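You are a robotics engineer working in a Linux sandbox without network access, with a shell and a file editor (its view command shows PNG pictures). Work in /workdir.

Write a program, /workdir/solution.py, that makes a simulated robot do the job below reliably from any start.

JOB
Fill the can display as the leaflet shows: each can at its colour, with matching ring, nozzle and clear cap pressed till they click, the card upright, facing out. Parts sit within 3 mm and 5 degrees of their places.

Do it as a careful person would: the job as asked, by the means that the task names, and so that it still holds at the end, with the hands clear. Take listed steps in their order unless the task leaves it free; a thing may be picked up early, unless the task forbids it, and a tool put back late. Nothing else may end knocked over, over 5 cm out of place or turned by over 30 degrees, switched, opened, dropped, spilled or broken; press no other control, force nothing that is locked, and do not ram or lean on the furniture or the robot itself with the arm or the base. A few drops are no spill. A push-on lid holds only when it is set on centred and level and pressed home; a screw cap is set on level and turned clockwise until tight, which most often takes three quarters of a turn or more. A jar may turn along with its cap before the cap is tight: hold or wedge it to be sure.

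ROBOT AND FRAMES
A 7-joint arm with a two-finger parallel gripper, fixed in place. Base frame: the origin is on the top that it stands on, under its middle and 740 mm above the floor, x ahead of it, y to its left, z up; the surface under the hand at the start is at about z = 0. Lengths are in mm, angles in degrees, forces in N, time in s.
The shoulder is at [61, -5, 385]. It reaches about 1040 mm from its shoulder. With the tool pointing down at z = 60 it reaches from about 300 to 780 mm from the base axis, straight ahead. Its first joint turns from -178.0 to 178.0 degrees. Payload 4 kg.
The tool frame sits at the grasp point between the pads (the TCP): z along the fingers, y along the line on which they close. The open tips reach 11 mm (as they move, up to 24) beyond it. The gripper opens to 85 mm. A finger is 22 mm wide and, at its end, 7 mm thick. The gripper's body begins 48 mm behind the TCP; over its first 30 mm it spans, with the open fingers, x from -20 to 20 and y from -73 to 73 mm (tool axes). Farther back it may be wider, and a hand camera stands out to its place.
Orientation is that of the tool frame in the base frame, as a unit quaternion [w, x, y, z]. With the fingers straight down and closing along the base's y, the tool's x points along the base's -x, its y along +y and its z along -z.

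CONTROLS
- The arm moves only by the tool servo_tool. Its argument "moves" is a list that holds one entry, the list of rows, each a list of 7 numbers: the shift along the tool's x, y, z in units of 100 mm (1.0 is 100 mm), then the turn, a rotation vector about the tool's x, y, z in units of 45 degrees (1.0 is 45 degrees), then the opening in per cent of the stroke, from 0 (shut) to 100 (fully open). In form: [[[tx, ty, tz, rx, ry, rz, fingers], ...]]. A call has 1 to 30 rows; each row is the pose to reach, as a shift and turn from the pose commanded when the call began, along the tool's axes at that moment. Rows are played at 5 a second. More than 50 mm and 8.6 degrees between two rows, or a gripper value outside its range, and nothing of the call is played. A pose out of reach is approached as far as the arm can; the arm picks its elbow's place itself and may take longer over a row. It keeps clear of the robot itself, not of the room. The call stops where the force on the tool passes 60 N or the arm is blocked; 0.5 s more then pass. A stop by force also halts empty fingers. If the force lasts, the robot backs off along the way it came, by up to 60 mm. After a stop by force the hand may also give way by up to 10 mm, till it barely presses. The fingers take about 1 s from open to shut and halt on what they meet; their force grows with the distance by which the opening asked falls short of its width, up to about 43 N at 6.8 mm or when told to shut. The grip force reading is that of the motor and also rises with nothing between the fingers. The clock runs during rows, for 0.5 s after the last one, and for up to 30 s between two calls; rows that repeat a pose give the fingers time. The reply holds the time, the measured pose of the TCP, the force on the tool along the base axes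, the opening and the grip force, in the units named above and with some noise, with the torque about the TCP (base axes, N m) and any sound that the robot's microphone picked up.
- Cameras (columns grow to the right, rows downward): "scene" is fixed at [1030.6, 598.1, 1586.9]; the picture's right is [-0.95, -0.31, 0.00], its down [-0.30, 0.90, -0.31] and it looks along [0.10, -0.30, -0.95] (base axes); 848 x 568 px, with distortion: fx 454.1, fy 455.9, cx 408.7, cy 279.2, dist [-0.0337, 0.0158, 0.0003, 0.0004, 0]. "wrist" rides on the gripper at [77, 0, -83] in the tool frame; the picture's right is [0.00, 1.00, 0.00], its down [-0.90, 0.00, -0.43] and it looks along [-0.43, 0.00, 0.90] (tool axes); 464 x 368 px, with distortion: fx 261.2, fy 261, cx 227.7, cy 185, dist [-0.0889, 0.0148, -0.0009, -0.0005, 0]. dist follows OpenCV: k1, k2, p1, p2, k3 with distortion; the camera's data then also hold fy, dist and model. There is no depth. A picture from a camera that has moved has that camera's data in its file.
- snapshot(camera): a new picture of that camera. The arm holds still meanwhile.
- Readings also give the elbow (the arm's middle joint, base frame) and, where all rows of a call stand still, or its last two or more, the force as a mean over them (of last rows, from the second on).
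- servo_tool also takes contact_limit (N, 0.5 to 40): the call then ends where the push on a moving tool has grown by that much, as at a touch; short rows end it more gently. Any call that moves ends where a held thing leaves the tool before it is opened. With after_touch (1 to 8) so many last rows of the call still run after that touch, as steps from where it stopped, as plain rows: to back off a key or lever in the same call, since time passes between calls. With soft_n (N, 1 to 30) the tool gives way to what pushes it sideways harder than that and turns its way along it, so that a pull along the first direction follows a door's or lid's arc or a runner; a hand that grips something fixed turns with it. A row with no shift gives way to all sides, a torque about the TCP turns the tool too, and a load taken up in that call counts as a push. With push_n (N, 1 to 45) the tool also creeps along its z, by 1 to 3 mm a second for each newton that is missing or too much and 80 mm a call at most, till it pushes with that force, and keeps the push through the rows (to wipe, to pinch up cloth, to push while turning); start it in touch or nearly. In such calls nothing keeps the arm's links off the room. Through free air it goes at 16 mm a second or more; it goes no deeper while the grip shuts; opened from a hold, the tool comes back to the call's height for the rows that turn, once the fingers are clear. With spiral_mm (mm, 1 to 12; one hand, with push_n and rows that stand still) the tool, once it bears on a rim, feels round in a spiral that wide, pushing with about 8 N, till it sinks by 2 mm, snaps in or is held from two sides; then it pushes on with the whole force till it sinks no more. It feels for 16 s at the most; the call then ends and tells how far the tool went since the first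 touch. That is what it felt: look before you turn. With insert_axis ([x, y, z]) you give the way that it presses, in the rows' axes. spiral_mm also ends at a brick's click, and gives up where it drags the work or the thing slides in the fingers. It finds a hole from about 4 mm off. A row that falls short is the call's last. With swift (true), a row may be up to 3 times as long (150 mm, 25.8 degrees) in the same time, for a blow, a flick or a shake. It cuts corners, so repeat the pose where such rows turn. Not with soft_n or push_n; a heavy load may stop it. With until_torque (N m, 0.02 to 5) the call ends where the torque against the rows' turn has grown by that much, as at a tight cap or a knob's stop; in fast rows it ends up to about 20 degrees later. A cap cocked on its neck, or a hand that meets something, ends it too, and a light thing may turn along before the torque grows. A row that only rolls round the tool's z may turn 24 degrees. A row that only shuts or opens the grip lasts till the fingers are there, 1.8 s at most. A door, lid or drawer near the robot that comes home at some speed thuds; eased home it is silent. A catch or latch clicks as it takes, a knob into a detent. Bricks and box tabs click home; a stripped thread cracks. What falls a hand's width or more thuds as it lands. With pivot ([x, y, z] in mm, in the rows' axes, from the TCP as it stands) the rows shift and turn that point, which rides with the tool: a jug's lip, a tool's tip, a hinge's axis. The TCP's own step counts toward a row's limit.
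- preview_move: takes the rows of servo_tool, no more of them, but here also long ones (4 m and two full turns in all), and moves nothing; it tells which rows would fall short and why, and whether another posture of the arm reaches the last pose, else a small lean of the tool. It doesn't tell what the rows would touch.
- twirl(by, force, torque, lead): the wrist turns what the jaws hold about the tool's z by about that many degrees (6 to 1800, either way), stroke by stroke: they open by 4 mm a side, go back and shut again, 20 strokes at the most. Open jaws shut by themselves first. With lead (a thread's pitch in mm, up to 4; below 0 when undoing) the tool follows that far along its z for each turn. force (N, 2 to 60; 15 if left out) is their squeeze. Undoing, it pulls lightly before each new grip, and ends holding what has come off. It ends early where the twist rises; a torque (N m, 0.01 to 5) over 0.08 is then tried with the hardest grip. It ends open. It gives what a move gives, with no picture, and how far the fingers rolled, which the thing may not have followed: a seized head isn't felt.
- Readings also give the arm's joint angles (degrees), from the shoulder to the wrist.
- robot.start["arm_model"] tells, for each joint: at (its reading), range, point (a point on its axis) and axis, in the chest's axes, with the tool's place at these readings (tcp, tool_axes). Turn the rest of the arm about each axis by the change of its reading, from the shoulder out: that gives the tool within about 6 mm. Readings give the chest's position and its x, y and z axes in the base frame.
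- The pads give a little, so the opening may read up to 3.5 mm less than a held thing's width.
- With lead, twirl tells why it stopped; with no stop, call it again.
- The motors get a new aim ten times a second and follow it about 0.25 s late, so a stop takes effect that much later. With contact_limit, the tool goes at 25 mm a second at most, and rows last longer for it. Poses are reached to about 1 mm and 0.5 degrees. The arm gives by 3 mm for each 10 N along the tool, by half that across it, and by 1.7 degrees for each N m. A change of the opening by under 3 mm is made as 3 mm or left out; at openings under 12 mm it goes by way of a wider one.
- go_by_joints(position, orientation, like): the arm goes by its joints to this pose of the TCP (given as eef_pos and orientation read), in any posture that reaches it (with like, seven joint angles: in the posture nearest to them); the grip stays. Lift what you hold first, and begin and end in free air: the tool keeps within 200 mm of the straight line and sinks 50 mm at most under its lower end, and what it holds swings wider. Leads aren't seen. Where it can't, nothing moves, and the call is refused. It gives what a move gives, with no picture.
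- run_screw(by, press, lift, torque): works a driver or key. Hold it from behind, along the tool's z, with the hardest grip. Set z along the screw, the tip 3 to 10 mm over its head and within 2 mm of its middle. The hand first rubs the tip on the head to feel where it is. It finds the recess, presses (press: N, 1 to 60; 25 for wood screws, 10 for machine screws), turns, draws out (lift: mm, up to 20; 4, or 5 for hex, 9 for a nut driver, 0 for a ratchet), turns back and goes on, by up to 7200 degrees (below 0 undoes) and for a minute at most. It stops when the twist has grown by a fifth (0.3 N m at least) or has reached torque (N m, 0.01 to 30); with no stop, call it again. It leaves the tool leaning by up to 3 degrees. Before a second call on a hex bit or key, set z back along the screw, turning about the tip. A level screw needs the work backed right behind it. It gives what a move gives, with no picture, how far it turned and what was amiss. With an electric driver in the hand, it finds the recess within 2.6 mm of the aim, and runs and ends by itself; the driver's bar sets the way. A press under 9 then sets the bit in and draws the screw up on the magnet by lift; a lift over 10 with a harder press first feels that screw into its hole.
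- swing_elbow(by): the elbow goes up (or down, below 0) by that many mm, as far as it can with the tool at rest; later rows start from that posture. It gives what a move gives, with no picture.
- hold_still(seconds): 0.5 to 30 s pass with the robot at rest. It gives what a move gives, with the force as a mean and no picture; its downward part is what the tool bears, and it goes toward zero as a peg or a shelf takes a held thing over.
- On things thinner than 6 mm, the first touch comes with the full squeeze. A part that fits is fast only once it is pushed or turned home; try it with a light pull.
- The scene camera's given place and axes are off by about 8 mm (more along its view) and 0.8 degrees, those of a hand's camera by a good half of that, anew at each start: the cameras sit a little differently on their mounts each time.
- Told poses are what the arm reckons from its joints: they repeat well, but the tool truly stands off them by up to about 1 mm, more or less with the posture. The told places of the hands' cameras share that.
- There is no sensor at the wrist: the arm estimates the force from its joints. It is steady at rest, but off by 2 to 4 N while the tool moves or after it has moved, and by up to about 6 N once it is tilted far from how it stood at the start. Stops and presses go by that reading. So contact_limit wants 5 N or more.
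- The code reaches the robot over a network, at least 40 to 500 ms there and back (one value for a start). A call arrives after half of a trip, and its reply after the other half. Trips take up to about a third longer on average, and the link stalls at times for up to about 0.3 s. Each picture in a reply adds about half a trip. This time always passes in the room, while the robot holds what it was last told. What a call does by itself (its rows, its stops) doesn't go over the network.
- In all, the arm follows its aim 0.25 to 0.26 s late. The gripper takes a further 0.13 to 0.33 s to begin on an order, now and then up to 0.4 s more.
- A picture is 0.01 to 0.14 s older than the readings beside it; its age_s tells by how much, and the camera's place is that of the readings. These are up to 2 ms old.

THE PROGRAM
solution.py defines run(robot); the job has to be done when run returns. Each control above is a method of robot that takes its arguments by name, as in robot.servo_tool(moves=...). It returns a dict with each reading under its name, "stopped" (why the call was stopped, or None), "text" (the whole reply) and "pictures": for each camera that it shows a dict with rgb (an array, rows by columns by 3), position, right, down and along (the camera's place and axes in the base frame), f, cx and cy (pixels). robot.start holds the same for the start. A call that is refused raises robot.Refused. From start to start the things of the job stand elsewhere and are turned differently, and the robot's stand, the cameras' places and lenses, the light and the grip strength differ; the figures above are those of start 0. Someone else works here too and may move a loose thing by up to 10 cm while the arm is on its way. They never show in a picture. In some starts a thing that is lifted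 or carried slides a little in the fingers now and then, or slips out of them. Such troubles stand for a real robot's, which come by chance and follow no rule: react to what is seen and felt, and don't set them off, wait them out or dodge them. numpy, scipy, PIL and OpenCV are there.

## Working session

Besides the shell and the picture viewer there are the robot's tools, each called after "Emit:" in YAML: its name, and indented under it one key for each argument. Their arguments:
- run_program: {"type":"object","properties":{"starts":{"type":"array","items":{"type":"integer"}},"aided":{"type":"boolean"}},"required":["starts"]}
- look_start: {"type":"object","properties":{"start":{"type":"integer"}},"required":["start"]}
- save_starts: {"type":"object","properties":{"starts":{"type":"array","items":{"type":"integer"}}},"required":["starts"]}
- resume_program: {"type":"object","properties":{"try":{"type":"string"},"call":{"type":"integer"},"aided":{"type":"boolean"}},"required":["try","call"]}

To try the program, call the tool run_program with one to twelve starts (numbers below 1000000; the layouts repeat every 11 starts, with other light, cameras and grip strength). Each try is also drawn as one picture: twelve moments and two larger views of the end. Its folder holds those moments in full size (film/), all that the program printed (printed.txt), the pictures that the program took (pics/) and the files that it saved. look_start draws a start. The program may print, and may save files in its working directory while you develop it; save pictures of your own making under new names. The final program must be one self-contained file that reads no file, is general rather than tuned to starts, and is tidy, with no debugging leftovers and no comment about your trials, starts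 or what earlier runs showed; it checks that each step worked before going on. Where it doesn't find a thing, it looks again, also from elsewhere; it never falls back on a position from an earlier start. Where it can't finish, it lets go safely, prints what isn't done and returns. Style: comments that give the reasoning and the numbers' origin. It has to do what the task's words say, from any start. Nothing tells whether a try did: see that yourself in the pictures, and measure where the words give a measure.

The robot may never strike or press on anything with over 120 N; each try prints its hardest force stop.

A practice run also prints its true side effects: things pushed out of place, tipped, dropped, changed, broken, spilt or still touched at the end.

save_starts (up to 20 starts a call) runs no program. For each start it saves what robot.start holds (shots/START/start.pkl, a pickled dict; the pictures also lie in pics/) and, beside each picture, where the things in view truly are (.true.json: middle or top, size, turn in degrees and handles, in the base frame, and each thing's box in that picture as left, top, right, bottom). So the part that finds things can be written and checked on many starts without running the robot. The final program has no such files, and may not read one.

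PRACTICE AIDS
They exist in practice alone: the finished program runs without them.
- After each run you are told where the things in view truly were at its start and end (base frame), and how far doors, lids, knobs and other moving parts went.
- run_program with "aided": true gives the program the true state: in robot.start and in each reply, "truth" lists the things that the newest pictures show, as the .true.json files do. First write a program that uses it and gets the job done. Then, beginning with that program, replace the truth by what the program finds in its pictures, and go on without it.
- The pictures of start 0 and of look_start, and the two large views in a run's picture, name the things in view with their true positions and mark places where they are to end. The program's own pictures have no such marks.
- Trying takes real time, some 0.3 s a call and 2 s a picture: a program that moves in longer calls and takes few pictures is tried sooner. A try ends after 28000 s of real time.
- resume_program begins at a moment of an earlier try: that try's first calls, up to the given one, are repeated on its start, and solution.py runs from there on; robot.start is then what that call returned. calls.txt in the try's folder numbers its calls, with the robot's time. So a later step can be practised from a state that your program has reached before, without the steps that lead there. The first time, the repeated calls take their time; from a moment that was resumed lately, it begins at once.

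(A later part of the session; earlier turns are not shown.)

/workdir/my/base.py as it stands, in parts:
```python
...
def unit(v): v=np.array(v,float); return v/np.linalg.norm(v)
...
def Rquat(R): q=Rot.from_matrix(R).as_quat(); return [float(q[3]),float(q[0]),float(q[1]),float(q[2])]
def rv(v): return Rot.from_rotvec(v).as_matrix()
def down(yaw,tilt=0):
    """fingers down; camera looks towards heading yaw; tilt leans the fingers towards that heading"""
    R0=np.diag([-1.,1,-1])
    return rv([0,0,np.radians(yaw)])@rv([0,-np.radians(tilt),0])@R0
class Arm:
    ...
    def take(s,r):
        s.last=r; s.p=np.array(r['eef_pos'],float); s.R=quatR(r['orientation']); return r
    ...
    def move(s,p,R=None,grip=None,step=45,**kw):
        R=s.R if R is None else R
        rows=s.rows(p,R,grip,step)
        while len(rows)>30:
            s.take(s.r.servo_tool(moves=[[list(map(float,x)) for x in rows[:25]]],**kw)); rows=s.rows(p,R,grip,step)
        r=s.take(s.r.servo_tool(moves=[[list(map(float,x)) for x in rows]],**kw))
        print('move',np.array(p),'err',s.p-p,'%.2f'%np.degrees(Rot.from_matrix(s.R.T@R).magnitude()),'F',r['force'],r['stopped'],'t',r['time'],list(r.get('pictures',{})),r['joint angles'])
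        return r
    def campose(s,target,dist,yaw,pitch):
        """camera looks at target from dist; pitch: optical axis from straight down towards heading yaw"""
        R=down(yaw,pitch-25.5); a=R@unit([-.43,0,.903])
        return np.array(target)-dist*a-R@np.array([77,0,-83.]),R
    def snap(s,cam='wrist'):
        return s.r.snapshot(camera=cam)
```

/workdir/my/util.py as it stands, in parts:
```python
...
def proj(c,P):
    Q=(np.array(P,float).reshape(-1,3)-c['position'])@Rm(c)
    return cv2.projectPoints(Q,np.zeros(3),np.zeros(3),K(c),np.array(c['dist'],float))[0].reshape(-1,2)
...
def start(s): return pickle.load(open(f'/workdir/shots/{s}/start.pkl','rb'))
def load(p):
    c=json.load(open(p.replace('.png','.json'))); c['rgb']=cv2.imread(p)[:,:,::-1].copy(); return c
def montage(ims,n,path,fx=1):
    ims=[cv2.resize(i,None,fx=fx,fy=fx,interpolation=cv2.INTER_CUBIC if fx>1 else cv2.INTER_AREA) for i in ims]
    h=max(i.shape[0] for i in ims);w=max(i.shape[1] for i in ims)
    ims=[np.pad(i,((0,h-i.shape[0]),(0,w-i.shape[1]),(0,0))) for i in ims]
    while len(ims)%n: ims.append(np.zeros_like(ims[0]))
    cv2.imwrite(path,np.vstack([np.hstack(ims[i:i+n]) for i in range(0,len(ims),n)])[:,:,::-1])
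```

```bash
cd /workdir; ls runs/003_start4 runs/003_start4/pics | head -60; head -20 runs/003_start4/calls.txt; head -c 1500 runs/003_start4/printed.txt | tail -c 300; grep -n "time:" -A6 runs/003_start4/printed.txt | head -20
cat > my/kin0.py <<'EOF'
import sys; sys.path.insert(0,'/workdir/my')
from util import *
from base import *
def zero(st):
    m=st['arm_model']; P=np.array(m['point']); A=np.array(m['axis']); A/=np.linalg.norm(A,axis=1)[:,None]
    tcp=np.array(m['tcp']); T=np.array(m['tool_axes']).T
    for i in range(7):
        R=rv(-np.radians(m['at'][i])*A[i])
        P[i+1:]=(P[i+1:]-P[i])@R.T+P[i]; A[i+1:]=A[i+1:]@R.T; tcp=R@(tcp-P[i])+P[i]; T=R@T
    return P,A,tcp,T
for s in (0,4,6):
    P,A,t,T=zero(start(s)); print(np.c_[P,A],t,T,start(s)['arm_model']['range'],sep='\n')
EOF
python3 my/kin0.py
```

```text
runs/003_start4:
calls.txt
film
film.png
pics
printed.txt
solution.py

runs/003_start4/pics:
000_scene.json
000_scene.png
000_wrist.json
000_wrist.png
002_wrist.json
002_wrist.png
004_wrist.json
004_wrist.png
007_wrist.json
007_wrist.png
009_wrist.json
009_wrist.png
011_wrist.json
011_wrist.png
013_wrist.json
013_wrist.png
015_wrist.json
015_wrist.png
017_wrist.json
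017_wrist.png
020_wrist.json
020_wrist.png
022_wrist.json
022_wrist.png
024_wrist.json
024_wrist.png
026_wrist.json
026_wrist.png
028_wrist.json
028_wrist.png
030_scene.json
030_scene.png
1 1.3 s servo_tool
2 1.4 s snapshot
3 3.6 s servo_tool
4 3.7 s snapshot
5 5.0 s servo_tool
6 5.1 s snapshot
7 6.0 s servo_tool
8 6.1 s snapshot
9 7.0 s servo_tool
10 7.1 s snapshot
11 7.9 s servo_tool
12 8.0 s snapshot
13 8.8 s servo_tool
14 8.9 s snapshot
15 9.8 s servo_tool
16 9.9 s snapshot
17 10.7 s servo_tool
18 10.8 s snapshot
19 11.7 s servo_tool
20 11.7 s snapshot
'size': [46.0, 46.0, 39.0], 'yaw': -65.0, 'tilt': 0, 'foot_top_z': [8.0, 47.0]}, {'name': 'yellow colour ring', 'centre': [337.0, 193.0, 14.0], 'size': [39.0, 39.0, 12.0], 'yaw': 135.0, 'tilt': 0, 'foot_top_z': [8.0, 20.0]}, {'name': 'spray nozzle', 'centre': [365.0, 342.0, 16.0], 'size': [15.0, 15.3:time: 1.3
4-eef_pos: [465.7, 223.9, 380.1]
5-orientation: [0.0, 0.0, 1.0, 0.0]
6-force: [0.3, -1.5, -0.4]
7-moment: [0.32, 0.21, 0.18]
8-opening: 85.2
9-gripper_force: 0.1
[[  60.      0.   -128.3     0.      0.      1.  ]
 [  59.99   -5.34   -0.     -0.      1.      0.  ]
 [  59.97  -11.78  210.41    0.      0.     -1.  ]
 [  59.97   -5.4   420.76   -0.      1.      0.  ]
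 [  59.89    0.93  629.17    0.      0.     -1.  ]
 [  59.87    1.12  735.07   -0.      1.      0.  ]
 [  59.81    1.3   902.57    0.      0.     -1.  ]]
[  59.73    1.25 1044.57]
[[-1. -0. -0.]
 [ 0. -1. -0.]
 [-0. -0.  1.]]
[[-175.0, 175.0], [-126.0, 126.0], [-175.0, 175.0], [2.0, 145.0], [-175.0, 175.0], [-117.0, 117.0], [-175.0, 175.0]]
[[  60.      0.   -128.3     0.      0.      1.  ]
 [  59.99   -5.36    0.     -0.      1.      0.  ]
 [  60.03  -11.74  210.43   -0.      0.     -1.  ]
 [  59.99   -5.29  420.79   -0.      1.     -0.  ]
 [  60.01    1.06  629.23   -0.     -0.     -1.  ]
 [  60.04    1.23  735.22   -0.      1.     -0.  ]
 [  60.09    1.37  902.62   -0.     -0.     -1.  ]]
[  60.06    1.3  1044.72]
[[-1.  0.  0.]
 [-0. -1.  0.]
 [ 0.  0.  1.]]
[[-175.0, 175.0], [-126.0, 126.0], [-175.0, 175.0], [2.0, 145.0], [-175.0, 175.0], [-117.0, 117.0], [-175.0, 175.0]]
[[  60.      0.   -128.3     0.      0.      1.  ]
 [  59.97   -5.42    0.      0.      1.      0.  ]
 [  59.96  -11.72  210.44    0.      0.     -1.  ]
 [  59.89   -5.37  420.8     0.      1.      0.  ]
 [  59.88    1.01  629.26    0.     -0.     -1.  ]
 [  59.89    1.17  735.22   -0.      1.     -0.  ]
 [  59.9     1.44  902.62    0.      0.     -1.  ]]
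[  59.91    1.43 1044.72]
[[-1. -0. -0.]
 [ 0. -1. -0.]
 [-0. -0.  1.]]
[[-175.0, 175.0], [-126.0, 126.0], [-175.0, 175.0], [2.0, 145.0], [-175.0, 175.0], [-117.0, 117.0], [-175.0, 175.0]]
```

View /workdir/runs/003_start4/film.png

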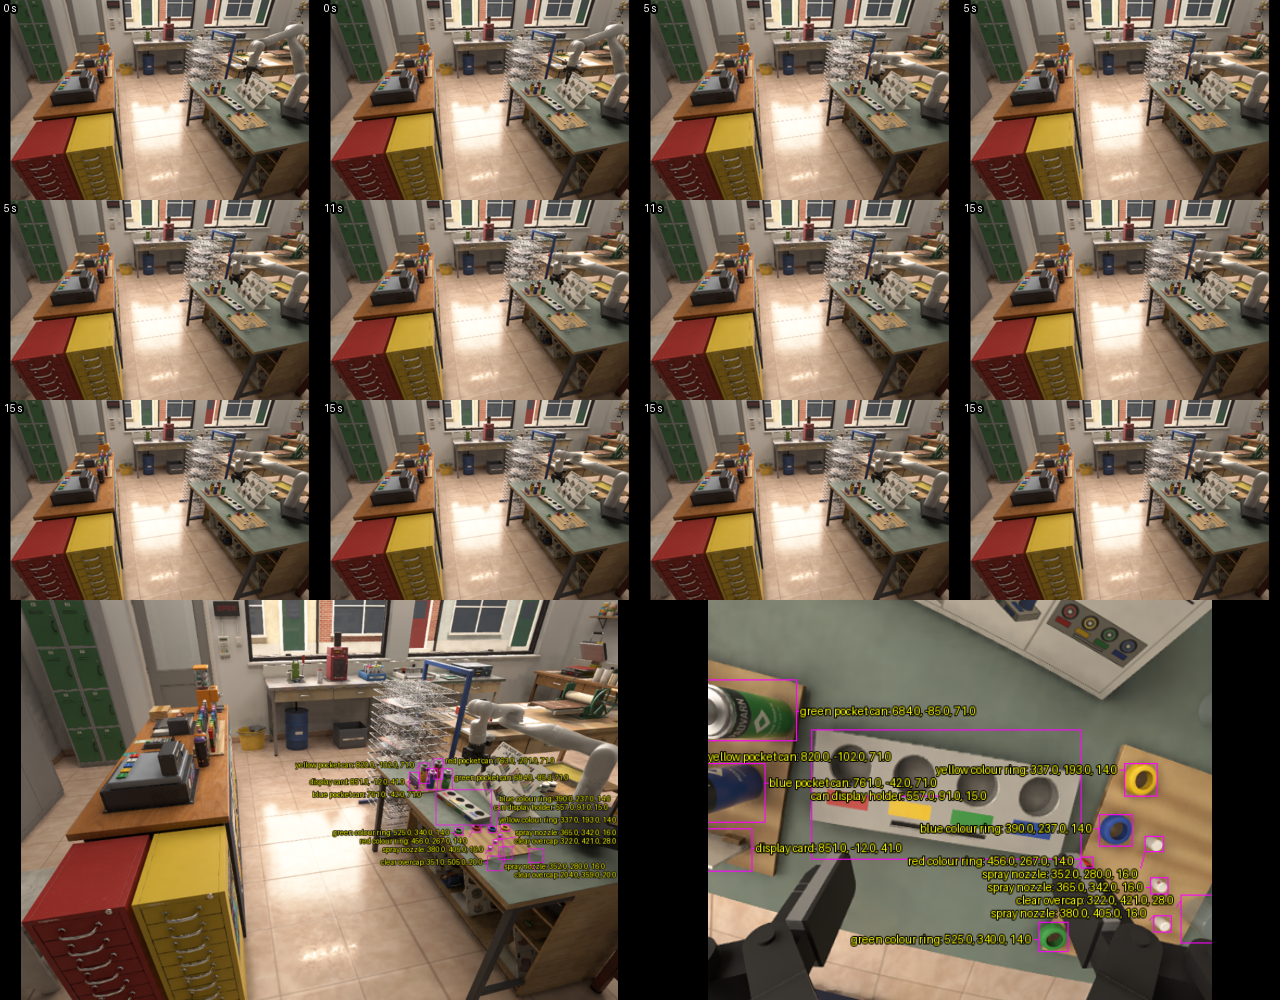

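```bash
cd /workdir; cat >> my/base.py <<'EOF'
    def goto(s,p,R,flip=None):
        qs=ik(p,R); q0=np.array(s.last['joint angles'])
        if not qs: print('NO IK',p); return None
        q=min(qs,key=lambda q:np.abs(q-q0).max()) if flip is None else qs[flip]
        try: r=s.take(s.r.go_by_joints(position=[float(x) for x in p],orientation=Rquat(R),like=[float(x) for x in q]))
        except s.r.Refused as e: print('refused',e,q); return None
        print('goto',np.array(p),'err',s.p-p,'%.2f'%np.degrees(Rot.from_matrix(s.R.T@R).magnitude()),'F',r['force'],r['stopped'],'t',r['time'],q,r['joint angles'])
        return r
LIM=np.array([175,126,175,145,175,117,175.])
def ik(p,R):
    W=np.array(p)-309.5*R[:,2]-[60,0,384.8]; r=np.hypot(W[0],W[1]); d=np.linalg.norm(W)
    c=(d*d-420.8**2-314.4**2)/(2*420.8*314.4)
    if c>.999 or c<np.cos(np.radians(145)): return []
    q4=np.arccos(c); q1=np.arctan2(W[1],W[0]); q2=np.arctan2(r,W[2])-np.arctan2(314.4*np.sin(q4),420.8+314.4*c)
    M=(rv([0,0,q1])@rv([0,q2+q4,0])).T@R@rv([0,0,np.pi])
    a,b,g=np.arctan2(M[1,2],M[0,2]),np.arccos(M[2,2]),np.arctan2(M[2,1],-M[2,0])
    out=[]
    for w in ((a,b,g),(a+np.pi,-b,g+np.pi)):
        q=(np.degrees([q1,q2,0,q4,-w[0],w[1],-w[2]])+180)%360-180
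        if (np.abs(q)<LIM).all(): out.append(q)
    return out
EOF
cat my/base.py > solution.py; cat >> solution.py <<'EOF'
def run(robot):
    a=Arm(robot)
    r=a.move(a.p+[0,0,40])
    a.goto([560,90,350],down(-90)); a.goto([560,90,330],down(190))
    a.goto(*a.campose([557,91,30],300,230,10)); a.snap()
    a.move(*a.campose([557,91,30],260,225,45)); a.snap()
    e=unit([-240,347,0]); n=np.array([.82,.57,0]); up=-n*.5+np.array([0,0,.866]); o=np.array([463,-105,0.])
    a.goto(*a.campose(o+up*150,330,215,45)); a.snap()
    for v,us in ((205,(-157,-52,52,157)),(80,(157,52,-52,-157))):
        for u in us:
            p,R=a.campose(o+up*v+e*u,165,215,50)
            print(ik(p,R))
            a.move(p,R); a.snap()
    a.move(a.p+[0,0,150]); a.snap('scene')
EOF
```

```text
(no output)
```

Emit:
run_program:
  starts: [4]

```text
start 4: the program ran to its end; ended at 31 s after 27 calls; force stops 0; side effects: none; picture: runs/004_start4/film.png
truly, at the start (base frame, mm): can display holder middle [557.0, 91.0, 15.0], turned 141.0 degrees; red pocket can middle [763.0, -201.0, 71.0], turned 144.0 degrees; yellow pocket can middle [820.0, -102.0, 71.0], turned -136.0 degrees; green pocket can middle [684.0, -85.0, 71.0], turned 131.0 degrees; blue pocket can middle [761.0, -42.0, 71.0], turned -136.0 degrees; display card middle [851.0, -12.0, 41.0], turned 134.0 degrees; red colour ring middle [456.0, 267.0, 14.0], turned -95.0 degrees; spray nozzle middle [380.0, 405.0, 16.0], turned -117.0 degrees; clear overcap middle [322.0, 421.0, 28.0], turned -65.0 degrees; yellow colour ring middle [337.0, 193.0, 14.0], turned 135.0 degrees; spray nozzle middle [365.0, 342.0, 16.0], turned 5.0 degrees; clear overcap middle [351.0, 505.0, 20.0], turned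 -123.0 degrees; green colour ring middle [525.0, 340.0, 14.0], turned 41.0 degrees; spray nozzle middle [352.0, 280.0, 16.0], turned -172.0 degrees; clear overcap middle [204.0, 359.0, 20.0], turned 63.0 degrees; blue colour ring middle [390.0, 237.0, 14.0], turned -129.0 degrees
truly, at the end (base frame, mm): can display holder middle [557.0, 91.0, 15.0], turned 141.0 degrees; red pocket can middle [763.0, -201.0, 71.0], turned 144.0 degrees; yellow pocket can middle [820.0, -102.0, 71.0], turned -136.0 degrees; green pocket can middle [684.0, -85.0, 71.0], turned 131.0 degrees; blue pocket can middle [761.0, -42.0, 71.0], turned -136.0 degrees; display card middle [851.0, -12.0, 41.0], turned 134.0 degrees; red colour ring middle [456.0, 267.0, 14.0], turned -95.0 degrees; spray nozzle middle [380.0, 405.0, 16.0], turned -117.0 degrees; clear overcap middle [322.0, 421.0, 28.0], turned -65.0 degrees; yellow colour ring middle [337.0, 193.0, 14.0], turned 135.0 degrees; spray nozzle middle [365.0, 342.0, 16.0], turned 5.0 degrees; clear overcap middle [351.0, 505.0, 20.0], turned -123.0 degrees; green colour ring middle [525.0, 340.0, 14.0], turned 41.0 degrees; spray nozzle middle [352.0, 280.0, 16.0], turned -172.0 degrees; clear overcap middle [204.0, 359.0, 20.0], turned 63.0 degrees; blue colour ring middle [390.0, 237.0, 14.0], turned -129.0 degrees
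9.4]
goto [510.37 -71.52 310.86] err [-0.37  0.22  0.04] 0.34 F [2.5, -0.4, -0.9] None t 17.7 [-1.31 35.78  0.   77.36 11.49 82.93 33.28] [-1.4, 35.6, 0.2, 77.5, 11.3, 82.7, 33.8]
[array([-21.23,  45.26,   0.  ,  75.18,  20.93,  74.8 ,  47.96]), array([ -21.23,   45.26,    0.  ,   75.18, -159.07,  -74.8 , -132.04])]
move [ 486.15 -280.02  240.08] err [-0.95 -1.58  0.72] 0.32 F [-0.7, 1.0, -0.3] None t 19.5 [] [-19.0, 45.0, 4.8, 75.4, 17.8, 73.8, 50.4]
[array([-14.28,  35.96,   0.  ,  94.42,  19.9 ,  67.45,  38.69]), array([ -14.28,   35.96,    0.  ,   94.42, -160.1 ,  -67.45, -141.31])]
move [ 426.42 -193.66  240.08] err [-0.32  1.56 -0.08] 0.48 F [0.8, -0.6, -0.7] None t 20.9 [] [-11.4, 36.0, 4.1, 94.6, 18.1, 66.9, 40.2]
[array([ -4.78,  28.68,   0.  , 108.95,  17.36,  62.78,  29.01]), array([  -4.78,   28.68,    0.  ,  108.95, -162.64,  -62.78, -150.99])]
move [ 367.26 -108.13  240.08] err [ 0.84 -0.27  0.62] 0.35 F [0.1, -2.8, -0.4] None t 22.4 [] [-3.9, 28.6, 1.9, 108.7, 16.4, 62.7, 30.6]
[array([  8.36,  23.19,   0.  , 119.45,  12.38,  60.11,  18.29]), array([   8.36,   23.19,    0.  ,  119.45, -167.62,  -60.11, -161.71])]
move [307.53 -21.77 240.08] err [-0.73  0.07  0.82] 0.46 F [0.1, -0.9, -0.4] None t 23.7 [] [6.9, 23.0, -2.0, 119.6, 13.4, 60.3, 17.5]
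[array([ 12.22,  41.81,   0.  , 113.21,  12.39,  48.44,  12.62]), array([  12.22,   41.81,    0.  ,  113.21, -167.61,  -48.44, -167.38])]
move [358.78  13.85 131.83] err [ 0.42 -0.55 -0.73] 0.24 F [-0.7, -2.3, -0.2] None t 25.1 [] [10.7, 42.1, -1.6, 112.9, 13.6, 48.8, 11.5]
[array([  0.14,  45.23,   0.  , 103.13,  17.17,  53.4 ,  21.93]), array([   0.14,   45.23,    0.  ,  103.13, -162.83,  -53.4 , -158.07])]
move [418.51 -72.5  131.83] err [-0.51 -1.   -0.53] 0.32 F [-0.5, 0.0, -0.3] None t 26.6 [] [0.0, 45.3, 0.4, 103.0, 16.7, 53.4, 22.6]
[array([-9.17, 50.55,  0.  , 88.84, 19.46, 60.18, 31.52]), array([  -9.17,   50.55,    0.  ,   88.84, -160.54,  -60.18, -148.48])]
move [ 477.67 -158.04  131.83] err [0.53 1.14 0.37] 0.44 F [-0.7, -0.4, 0.6] None t 27.9 [] [-8.5, 50.6, 1.3, 88.6, 18.2, 60.2, 32.9]
[array([-16.34,  58.35,   0.  ,  69.33,  20.23,  69.45,  41.3 ]), array([ -16.34,   58.35,    0.  ,   69.33, -159.77,  -69.45, -138.7 ])]
move [ 537.4  -244.4   131.83] err [-0.3  -0.5   0.37] 0.13 F [-0.6, -0.4, 0.0] None t 29.2 [] [-15.7, 58.3, 1.8, 69.3, 18.5, 69.2, 42.5]
move [ 537.1 -244.9  282.2] err [-0.2  0.8  0.3] 0.38 F [1.1, 1.4, -0.4] None t 30.8 [] [-15.7, 47.2, 1.5, 62.5, 18.1, 85.9, 48.0]
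```

```bash
cd /workdir; head -8 runs/004_start4/printed.txt; python3 -c "
import sys,glob; sys.path.insert(0,'my')
from util import *
fs=sorted(glob.glob('runs/004_start4/pics/*wrist.png'))[1:]
print(fs)
ims=[load(f)['rgb'] for f in fs]
montage([i[::-1,::-1] for i in ims[:3]],3,'my/a.png',1.4)
montage([i[::-1,::-1][40:] for i in ims[3:7]+ims[7:][::-1]],4,'my/b.png',1.1)
"
```

```text
move [465.6 224.4 379.9] err [0.1 0.1 0.3] 0.11 F [-0.2, -2.5, -0.8] None t 1.3 [] [8.4, 25.8, -31.6, 82.2, 13.6, 75.9, 139.2]
goto [560  90 350] err [ 0.2 -0.8 -0.1] 0.30 F [0.5, -0.5, 0.7] None t 5.0 [10.2  29.51  0.   77.42  0.   73.08 79.8 ] [8.7, 29.7, -1.9, 77.0, 0.8, 73.4, 79.6]
goto [560  90 330] err [0.  0.2 0. ] 0.25 F [0.5, -1.6, -0.3] None t 9.8 [10.2  30.39  0.   79.76  0.   69.85 -0.2 ] [10.4, 30.4, 0.8, 79.7, -0.7, 69.9, 0.6]
goto [556.93  90.91 224.92] err [ 0.07 -0.01  0.78] 0.27 F [0.4, -0.4, 0.8] None t 13.7 [  3.55  31.56   0.   102.9  -19.12  36.26  61.  ] [2.5, 31.6, -1.3, 102.7, -17.9, 36.3, 59.7]
move [616.   150.   161.43] err [-0.1   0.6   0.07] 0.28 F [0.4, -2.2, 0.2] None t 15.5 [] [24.7, 63.6, 14.1, 49.3, -3.1, 85.1, 29.4]
goto [510.37 -71.52 310.86] err [-0.37  0.22  0.04] 0.34 F [2.5, -0.4, -0.9] None t 17.7 [-1.31 35.78  0.   77.36 11.49 82.93 33.28] [-1.4, 35.6, 0.2, 77.5, 11.3, 82.7, 33.8]
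[array([-21.23,  45.26,   0.  ,  75.18,  20.93,  74.8 ,  47.96]), array([ -21.23,   45.26,    0.  ,   75.18, -159.07,  -74.8 , -132.04])]
move [ 486.15 -280.02  240.08] err [-0.95 -1.58  0.72] 0.32 F [-0.7, 1.0, -0.3] None t 19.5 [] [-19.0, 45.0, 4.8, 75.4, 17.8, 73.8, 50.4]
['runs/004_start4/pics/007_wrist.png', 'runs/004_start4/pics/009_wrist.png', 'runs/004_start4/pics/011_wrist.png', 'runs/004_start4/pics/014_wrist.png', 'runs/004_start4/pics/016_wrist.png', 'runs/004_start4/pics/018_wrist.png', 'runs/004_start4/pics/020_wrist.png', 'runs/004_start4/pics/023_wrist.png', 'runs/004_start4/pics/025_wrist.png', 'runs/004_start4/pics/027_wrist.png', 'runs/004_start4/pics/029_wrist.png']
```

View /workdir/my/a.png

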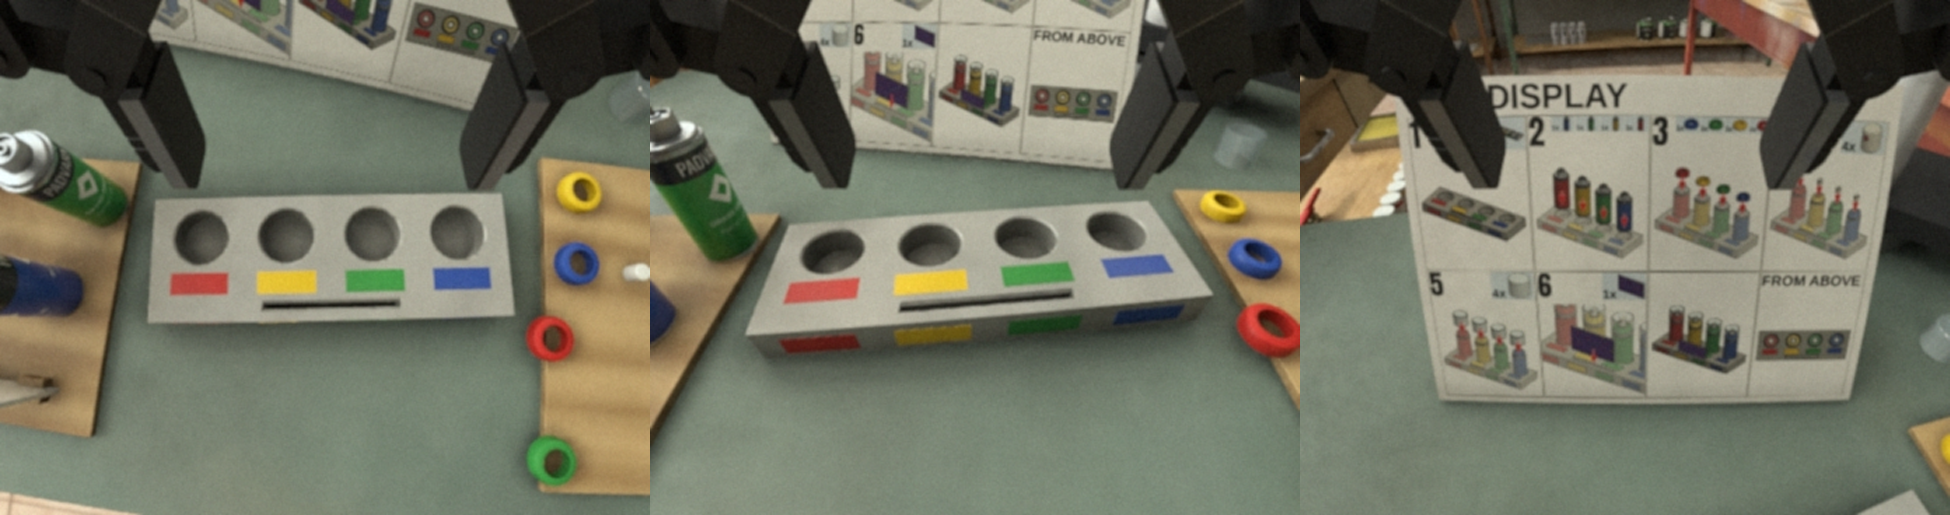

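View /workdir/my/b.png

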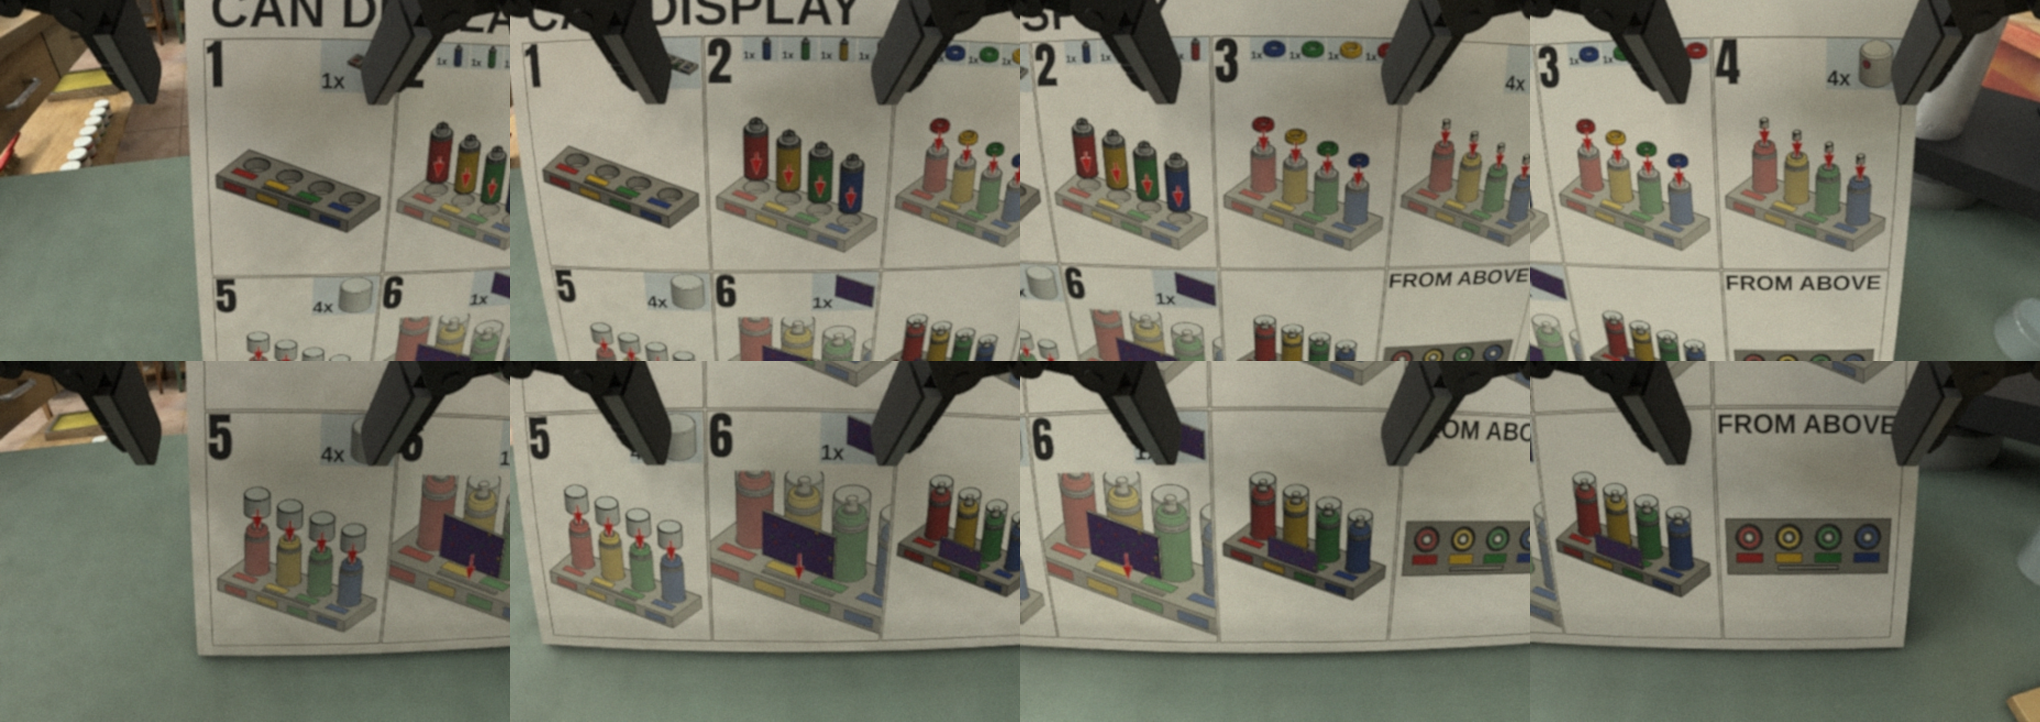

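```bash
cd /workdir; cat my/base.py > solution.py; cat >> solution.py <<'EOF'
def run(robot):
    a=Arm(robot)
    r=a.move(a.p+[0,0,40])
    a.goto([560,90,350],down(-90)); a.goto([560,90,330],down(190))
    e=unit([-240,347,0]); n=np.array([.82,.57,0]); up=-n*.5+np.array([0,0,.866]); o=np.array([463,-105,0.])
    def look(t,d,yaw,pitch,go=False):
        p,R=a.campose(t,d,yaw,pitch)
        (a.goto if go else a.move)(p,R); a.snap()
    look(o+up*195+e*157,130,215,55,1)
    look(o+up*80+e*52,130,215,55)
    a.move(a.p+[0,0,170])
    # can top and card
    look([684,-85,125],130,180,25,1)
    look([684,-85,115],140,250,50,1)
    a.move(a.p+[0,0,100])
    look([851,-12,40],260,230,-15,1)
    look([851,-12,40],200,160,-20,1)
    a.move(a.p+[-100,0,150])
    # ring, nozzle, cap
    look([456,267,14],200,200,20,1)
    look([456,267,14],135,200,40)
    look([365,342,16],135,200,45)
    a.move(a.p+[0,0,80])
    look([365,342,16],150,130,45,1)
    a.move(a.p+[0,0,80])
    look([322,421,28],160,200,45,1)
    look([322,421,28],200,200,10)
    a.move(a.p+[0,0,150])
EOF
```

```text
(no output)
```

Emit:
run_program:
  starts: [4]

```text
start 4: the program ran to its end; ended at 52 s after 33 calls; force stops 0; side effects: none; picture: runs/005_start4/film.png
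truly, at the start (base frame, mm): can display holder middle [557.0, 91.0, 15.0], turned 141.0 degrees; red pocket can middle [763.0, -201.0, 71.0], turned 144.0 degrees; yellow pocket can middle [820.0, -102.0, 71.0], turned -136.0 degrees; green pocket can middle [684.0, -85.0, 71.0], turned 131.0 degrees; blue pocket can middle [761.0, -42.0, 71.0], turned -136.0 degrees; display card middle [851.0, -12.0, 41.0], turned 134.0 degrees; red colour ring middle [456.0, 267.0, 14.0], turned -95.0 degrees; spray nozzle middle [380.0, 405.0, 16.0], turned -117.0 degrees; clear overcap middle [322.0, 421.0, 28.0], turned -65.0 degrees; yellow colour ring middle [337.0, 193.0, 14.0], turned 135.0 degrees; spray nozzle middle [365.0, 342.0, 16.0], turned 5.0 degrees; clear overcap middle [351.0, 505.0, 20.0], turned -123.0 degrees; green colour ring middle [525.0, 340.0, 14.0], turned 41.0 degrees; spray nozzle middle [352.0, 280.0, 16.0], turned -172.0 degrees; clear overcap middle [204.0, 359.0, 20.0], turned 63.0 degrees; blue colour ring middle [390.0, 237.0, 14.0], turned -129.0 degrees
truly, at the end (base frame, mm): can display holder middle [557.0, 91.0, 15.0], turned 141.0 degrees; red pocket can middle [763.0, -201.0, 71.0], turned 144.0 degrees; yellow pocket can middle [820.0, -102.0, 71.0], turned -136.0 degrees; green pocket can middle [684.0, -85.0, 71.0], turned 131.0 degrees; blue pocket can middle [763.0, -44.0, 71.0], turned -136.0 degrees; display card middle [851.0, -12.0, 41.0], turned 134.0 degrees; red colour ring middle [456.0, 267.0, 14.0], turned -95.0 degrees; spray nozzle middle [380.0, 405.0, 16.0], turned -117.0 degrees; clear overcap middle [322.0, 421.0, 28.0], turned -65.0 degrees; yellow colour ring middle [337.0, 193.0, 14.0], turned 135.0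 degrees; spray nozzle middle [365.0, 342.0, 16.0], turned 5.0 degrees; clear overcap middle [351.0, 505.0, 20.0], turned -123.0 degrees; green colour ring middle [525.0, 340.0, 14.0], turned 41.0 degrees; spray nozzle middle [352.0, 280.0, 16.0], turned -172.0 degrees; clear overcap middle [204.0, 359.0, 20.0], turned 63.0 degrees; blue colour ring middle [390.0, 237.0, 14.0], turned -129.0 degrees
None t 14.0 [] [1.4, 49.6, 2.3, 102.9, 18.4, 53.9, 20.8]
move [399.6 -86.3 279.5] err [-1.5 -0.1 -0.1] 0.47 F [0.5, -1.1, -0.9] None t 15.5 [] [0.4, 31.0, 0.8, 97.6, 16.4, 76.6, 27.8]
goto [662.59 -85.   159.19] err [ 0.51 -0.5  -0.49] 0.28 F [1.4, -1.3, 0.0] None t 17.8 [-8.06 53.61  0.   68.21 -0.08 57.68  8.11] [-8.0, 53.8, 0.6, 67.9, -0.9, 57.9, 8.9]
goto [684.92 -82.46 161.46] err [ 0.08 -0.04 -0.36] 0.21 F [1.1, -0.6, 0.1] None t 21.2 [ 3.26 64.62  0.   48.23 22.89 78.32 59.83] [2.8, 64.8, -0.7, 47.8, 23.3, 78.7, 59.9]
move [685.  -82.5 261.1] err [-0.3  0.4  0.3] 0.26 F [-1.4, -0.4, -0.7] None t 22.6 [] [2.8, 59.1, -0.9, 41.3, 22.9, 89.9, 64.5]
goto [804.65 -67.23 177.98] err [ 0.25 -0.77  0.22] 0.17 F [0.1, -0.9, 0.0] None t 26.9 [-19.77  64.4    0.    54.78 -47.7   55.47  96.07] [-20.1, 64.4, -0.5, 55.0, -47.4, 55.2, 96.2]
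goto [791.52   9.65 114.8 ] err [-0.12  0.45  0.  ] 0.26 F [1.4, -2.5, 1.8] None t 31.7 [  9.23  59.63   0.    88.09 -66.43 -22.33  43.33] [9.0, 59.6, -0.1, 88.0, -66.8, -22.1, 44.0]
move [691.4  10.1 264.8] err [-1.2 -1.  -0.4] 0.11 F [0.7, -2.4, 0.3] None t 33.4 [] [13.3, 34.6, 3.1, 107.8, -81.7, -20.1, 57.3]
goto [455.62 266.86 111.98] err [-0.32 -0.76  0.02] 0.16 F [0.8, 0.0, 0.6] None t 38.5 [ 34.92  43.33   0.   106.14   3.32  25.25 -17.85] [35.3, 43.3, 0.9, 106.2, 1.8, 25.3, -16.3]
move [447.9  264.05  56.39] err [0.1  0.55 0.81] 0.26 F [0.0, -0.1, 0.8] None t 39.8 [] [30.0, 58.0, -4.0, 85.4, 0.5, 50.7, -12.8]
move [360.4  340.33  58.98] err [-0.6  -0.33 -0.48] 0.16 F [-0.1, -0.7, -1.0] None t 41.2 [] [39.8, 59.1, -6.1, 84.6, -3.1, 54.5, -21.5]
move [359.8 340.  138.5] err [0.8 0.4 0.2] 0.34 F [-0.3, -0.8, -0.2] None t 42.3 [] [39.4, 50.7, -6.5, 84.5, -3.4, 62.7, -22.4]
goto [368.67 337.63  69.6 ] err [ 0.63 -0.53  0.4 ] 0.10 F [0.0, -0.6, 0.9] None t 44.9 [ 34.57  51.17   0.   104.86 -38.91  31.95 -49.84] [33.7, 51.2, -1.0, 104.8, -37.5, 31.5, -50.9]
move [369.3 337.1 150. ] err [ 0.1  0.7 -0.1] 0.22 F [-0.8, -0.1, 0.4] None t 46.0 [] [36.6, 41.2, 3.2, 104.5, -33.5, 41.4, -57.3]
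goto [334.   425.37  88.67] err [-0.2  -0.17  0.13] 0.19 F [0.6, -1.4, -0.4] None t 48.4 [ 51.15  59.75   0.    73.75 -11.1   63.8  -24.72] [50.1, 59.9, -1.7, 73.6, -9.5, 63.8, -25.6]
move [305.64 415.04 124.43] err [-0.24 -0.14  0.27] 0.39 F [0.3, -0.1, 0.1] None t 50.3 [] [78.9, 41.8, 17.9, 112.3, -2.0, 16.2, -44.8]
move [305.4 414.9 274.7] err [ 0.1  0.6 -0.4] 0.16 F [1.1, -0.4, -1.1] None t 52.0 [] [82.4, 25.2, 22.2, 104.5, 2.1, 40.3, -44.9]
```

```bash
cd /workdir; python3 -c "
import sys,glob; sys.path.insert(0,'my')
from util import *
fs=sorted(glob.glob('runs/005_start4/pics/*wrist.png'))[1:]
ims=[load(f)['rgb'][::-1,::-1] for f in fs]
montage([i[90:290,110:360] for i in ims[:4]+ims[6:]],3,'my/a.png',2.6)
montage(ims[4:6],2,'my/b.png',1.5)
"
```

```text
(no output)
```

View /workdir/my/a.png

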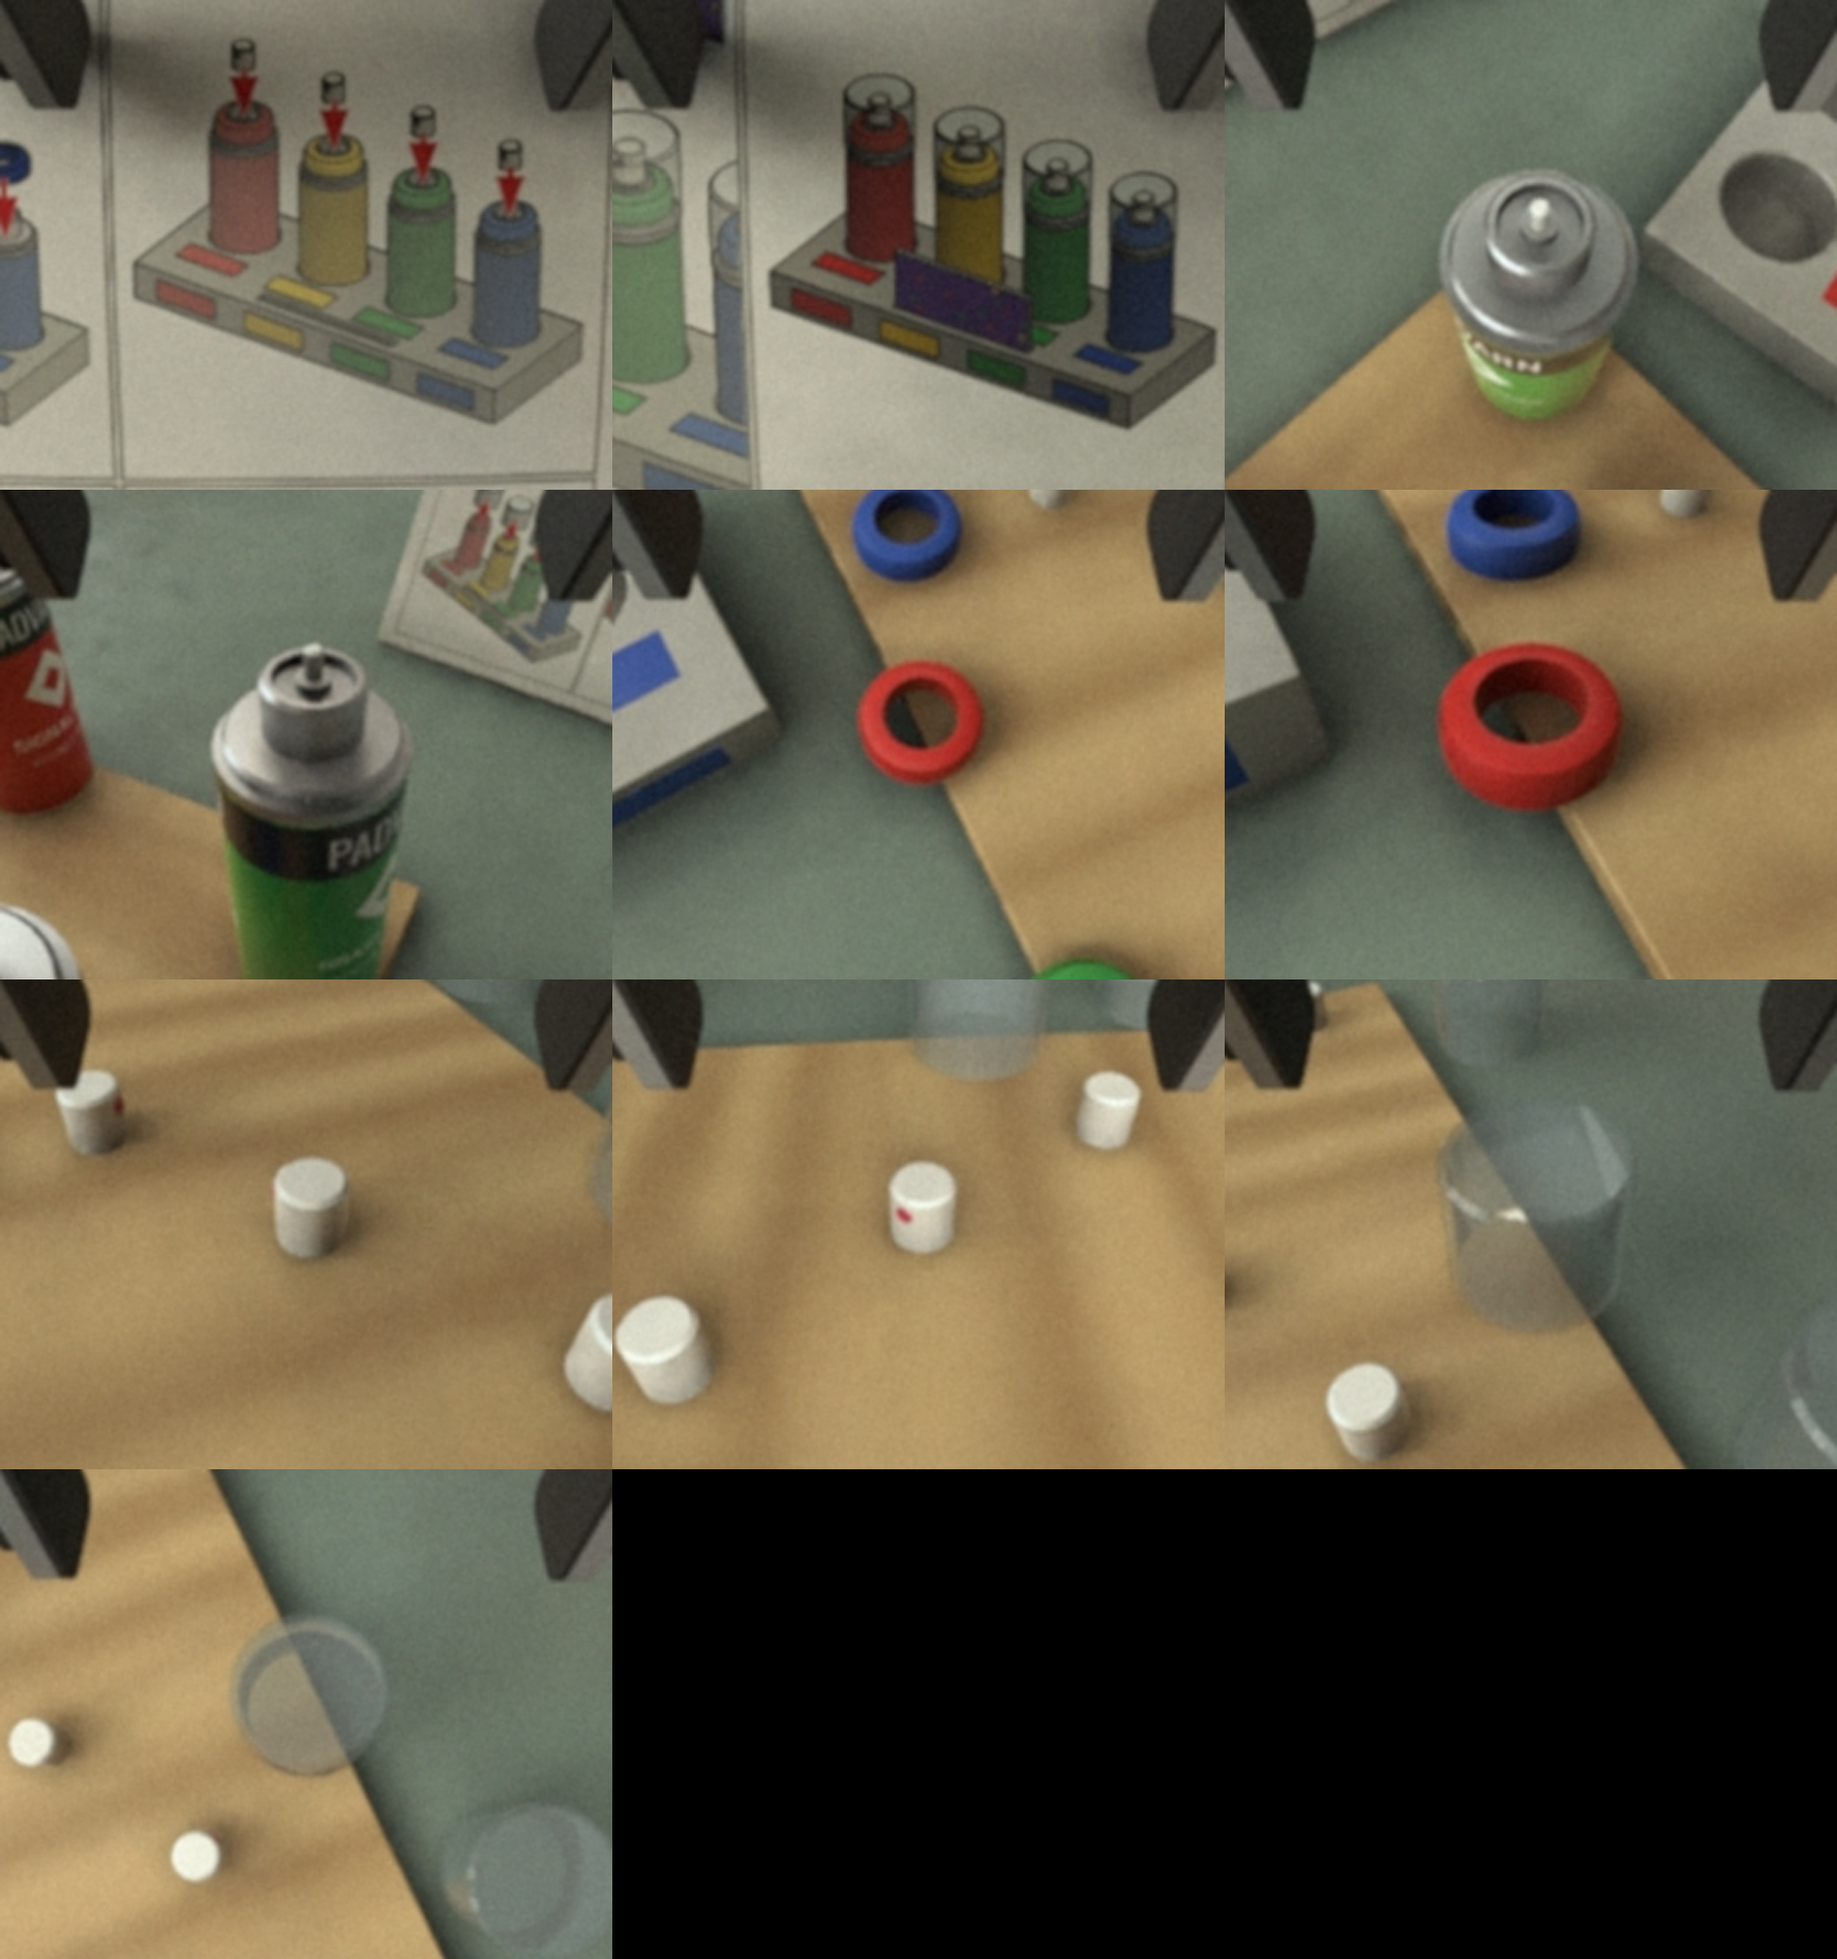

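View /workdir/my/b.png

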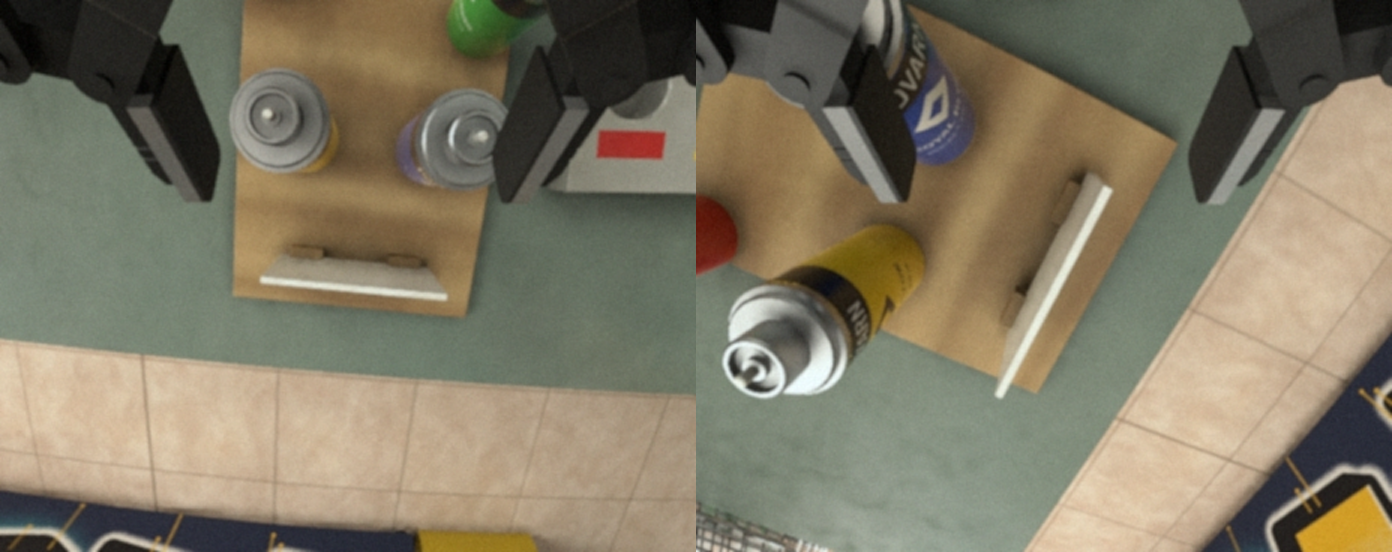

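```bash
cd /workdir; cat > my/m1.py <<'EOF'
import sys; sys.path.insert(0,'/workdir/my')
from util import *
def ortho(c,cen,yaw,z,w,h,s):
    u,v=np.meshgrid((np.arange(int(w*s))+.5)/s-w/2,h/2-(np.arange(int(h*s))+.5)/s)
    a=np.radians(yaw); P=np.stack([cen[0]+u*np.cos(a)-v*np.sin(a),cen[1]+u*np.sin(a)+v*np.cos(a),u*0+z],-1)
    uv=proj(c,P).reshape(*u.shape,2).astype(np.float32)
    return cv2.remap(c['rgb'],uv[...,0],uv[...,1],cv2.INTER_CUBIC)
if __name__=='__main__':
    ims=[ortho(load(f),(557,91),141,30,330,135,4) for f in ('runs/004_start4/pics/007_wrist.png','runs/003_start4/pics/004_wrist.png')]
    for im in ims:
        for x in range(-160,161,10): cv2.line(im,(int((x+165)*4),0),(int((x+165)*4),20 if x%50==0 else 8),(255,255,0))
        for y in range(-60,61,10): cv2.line(im,(0,int((67.5-y)*4)),(20 if y%50==0 else 8,int((67.5-y)*4)),(255,255,0))
    montage(ims,1,'my/a.png')
EOF
python3 my/m1.py
```

```text
(no output)
```

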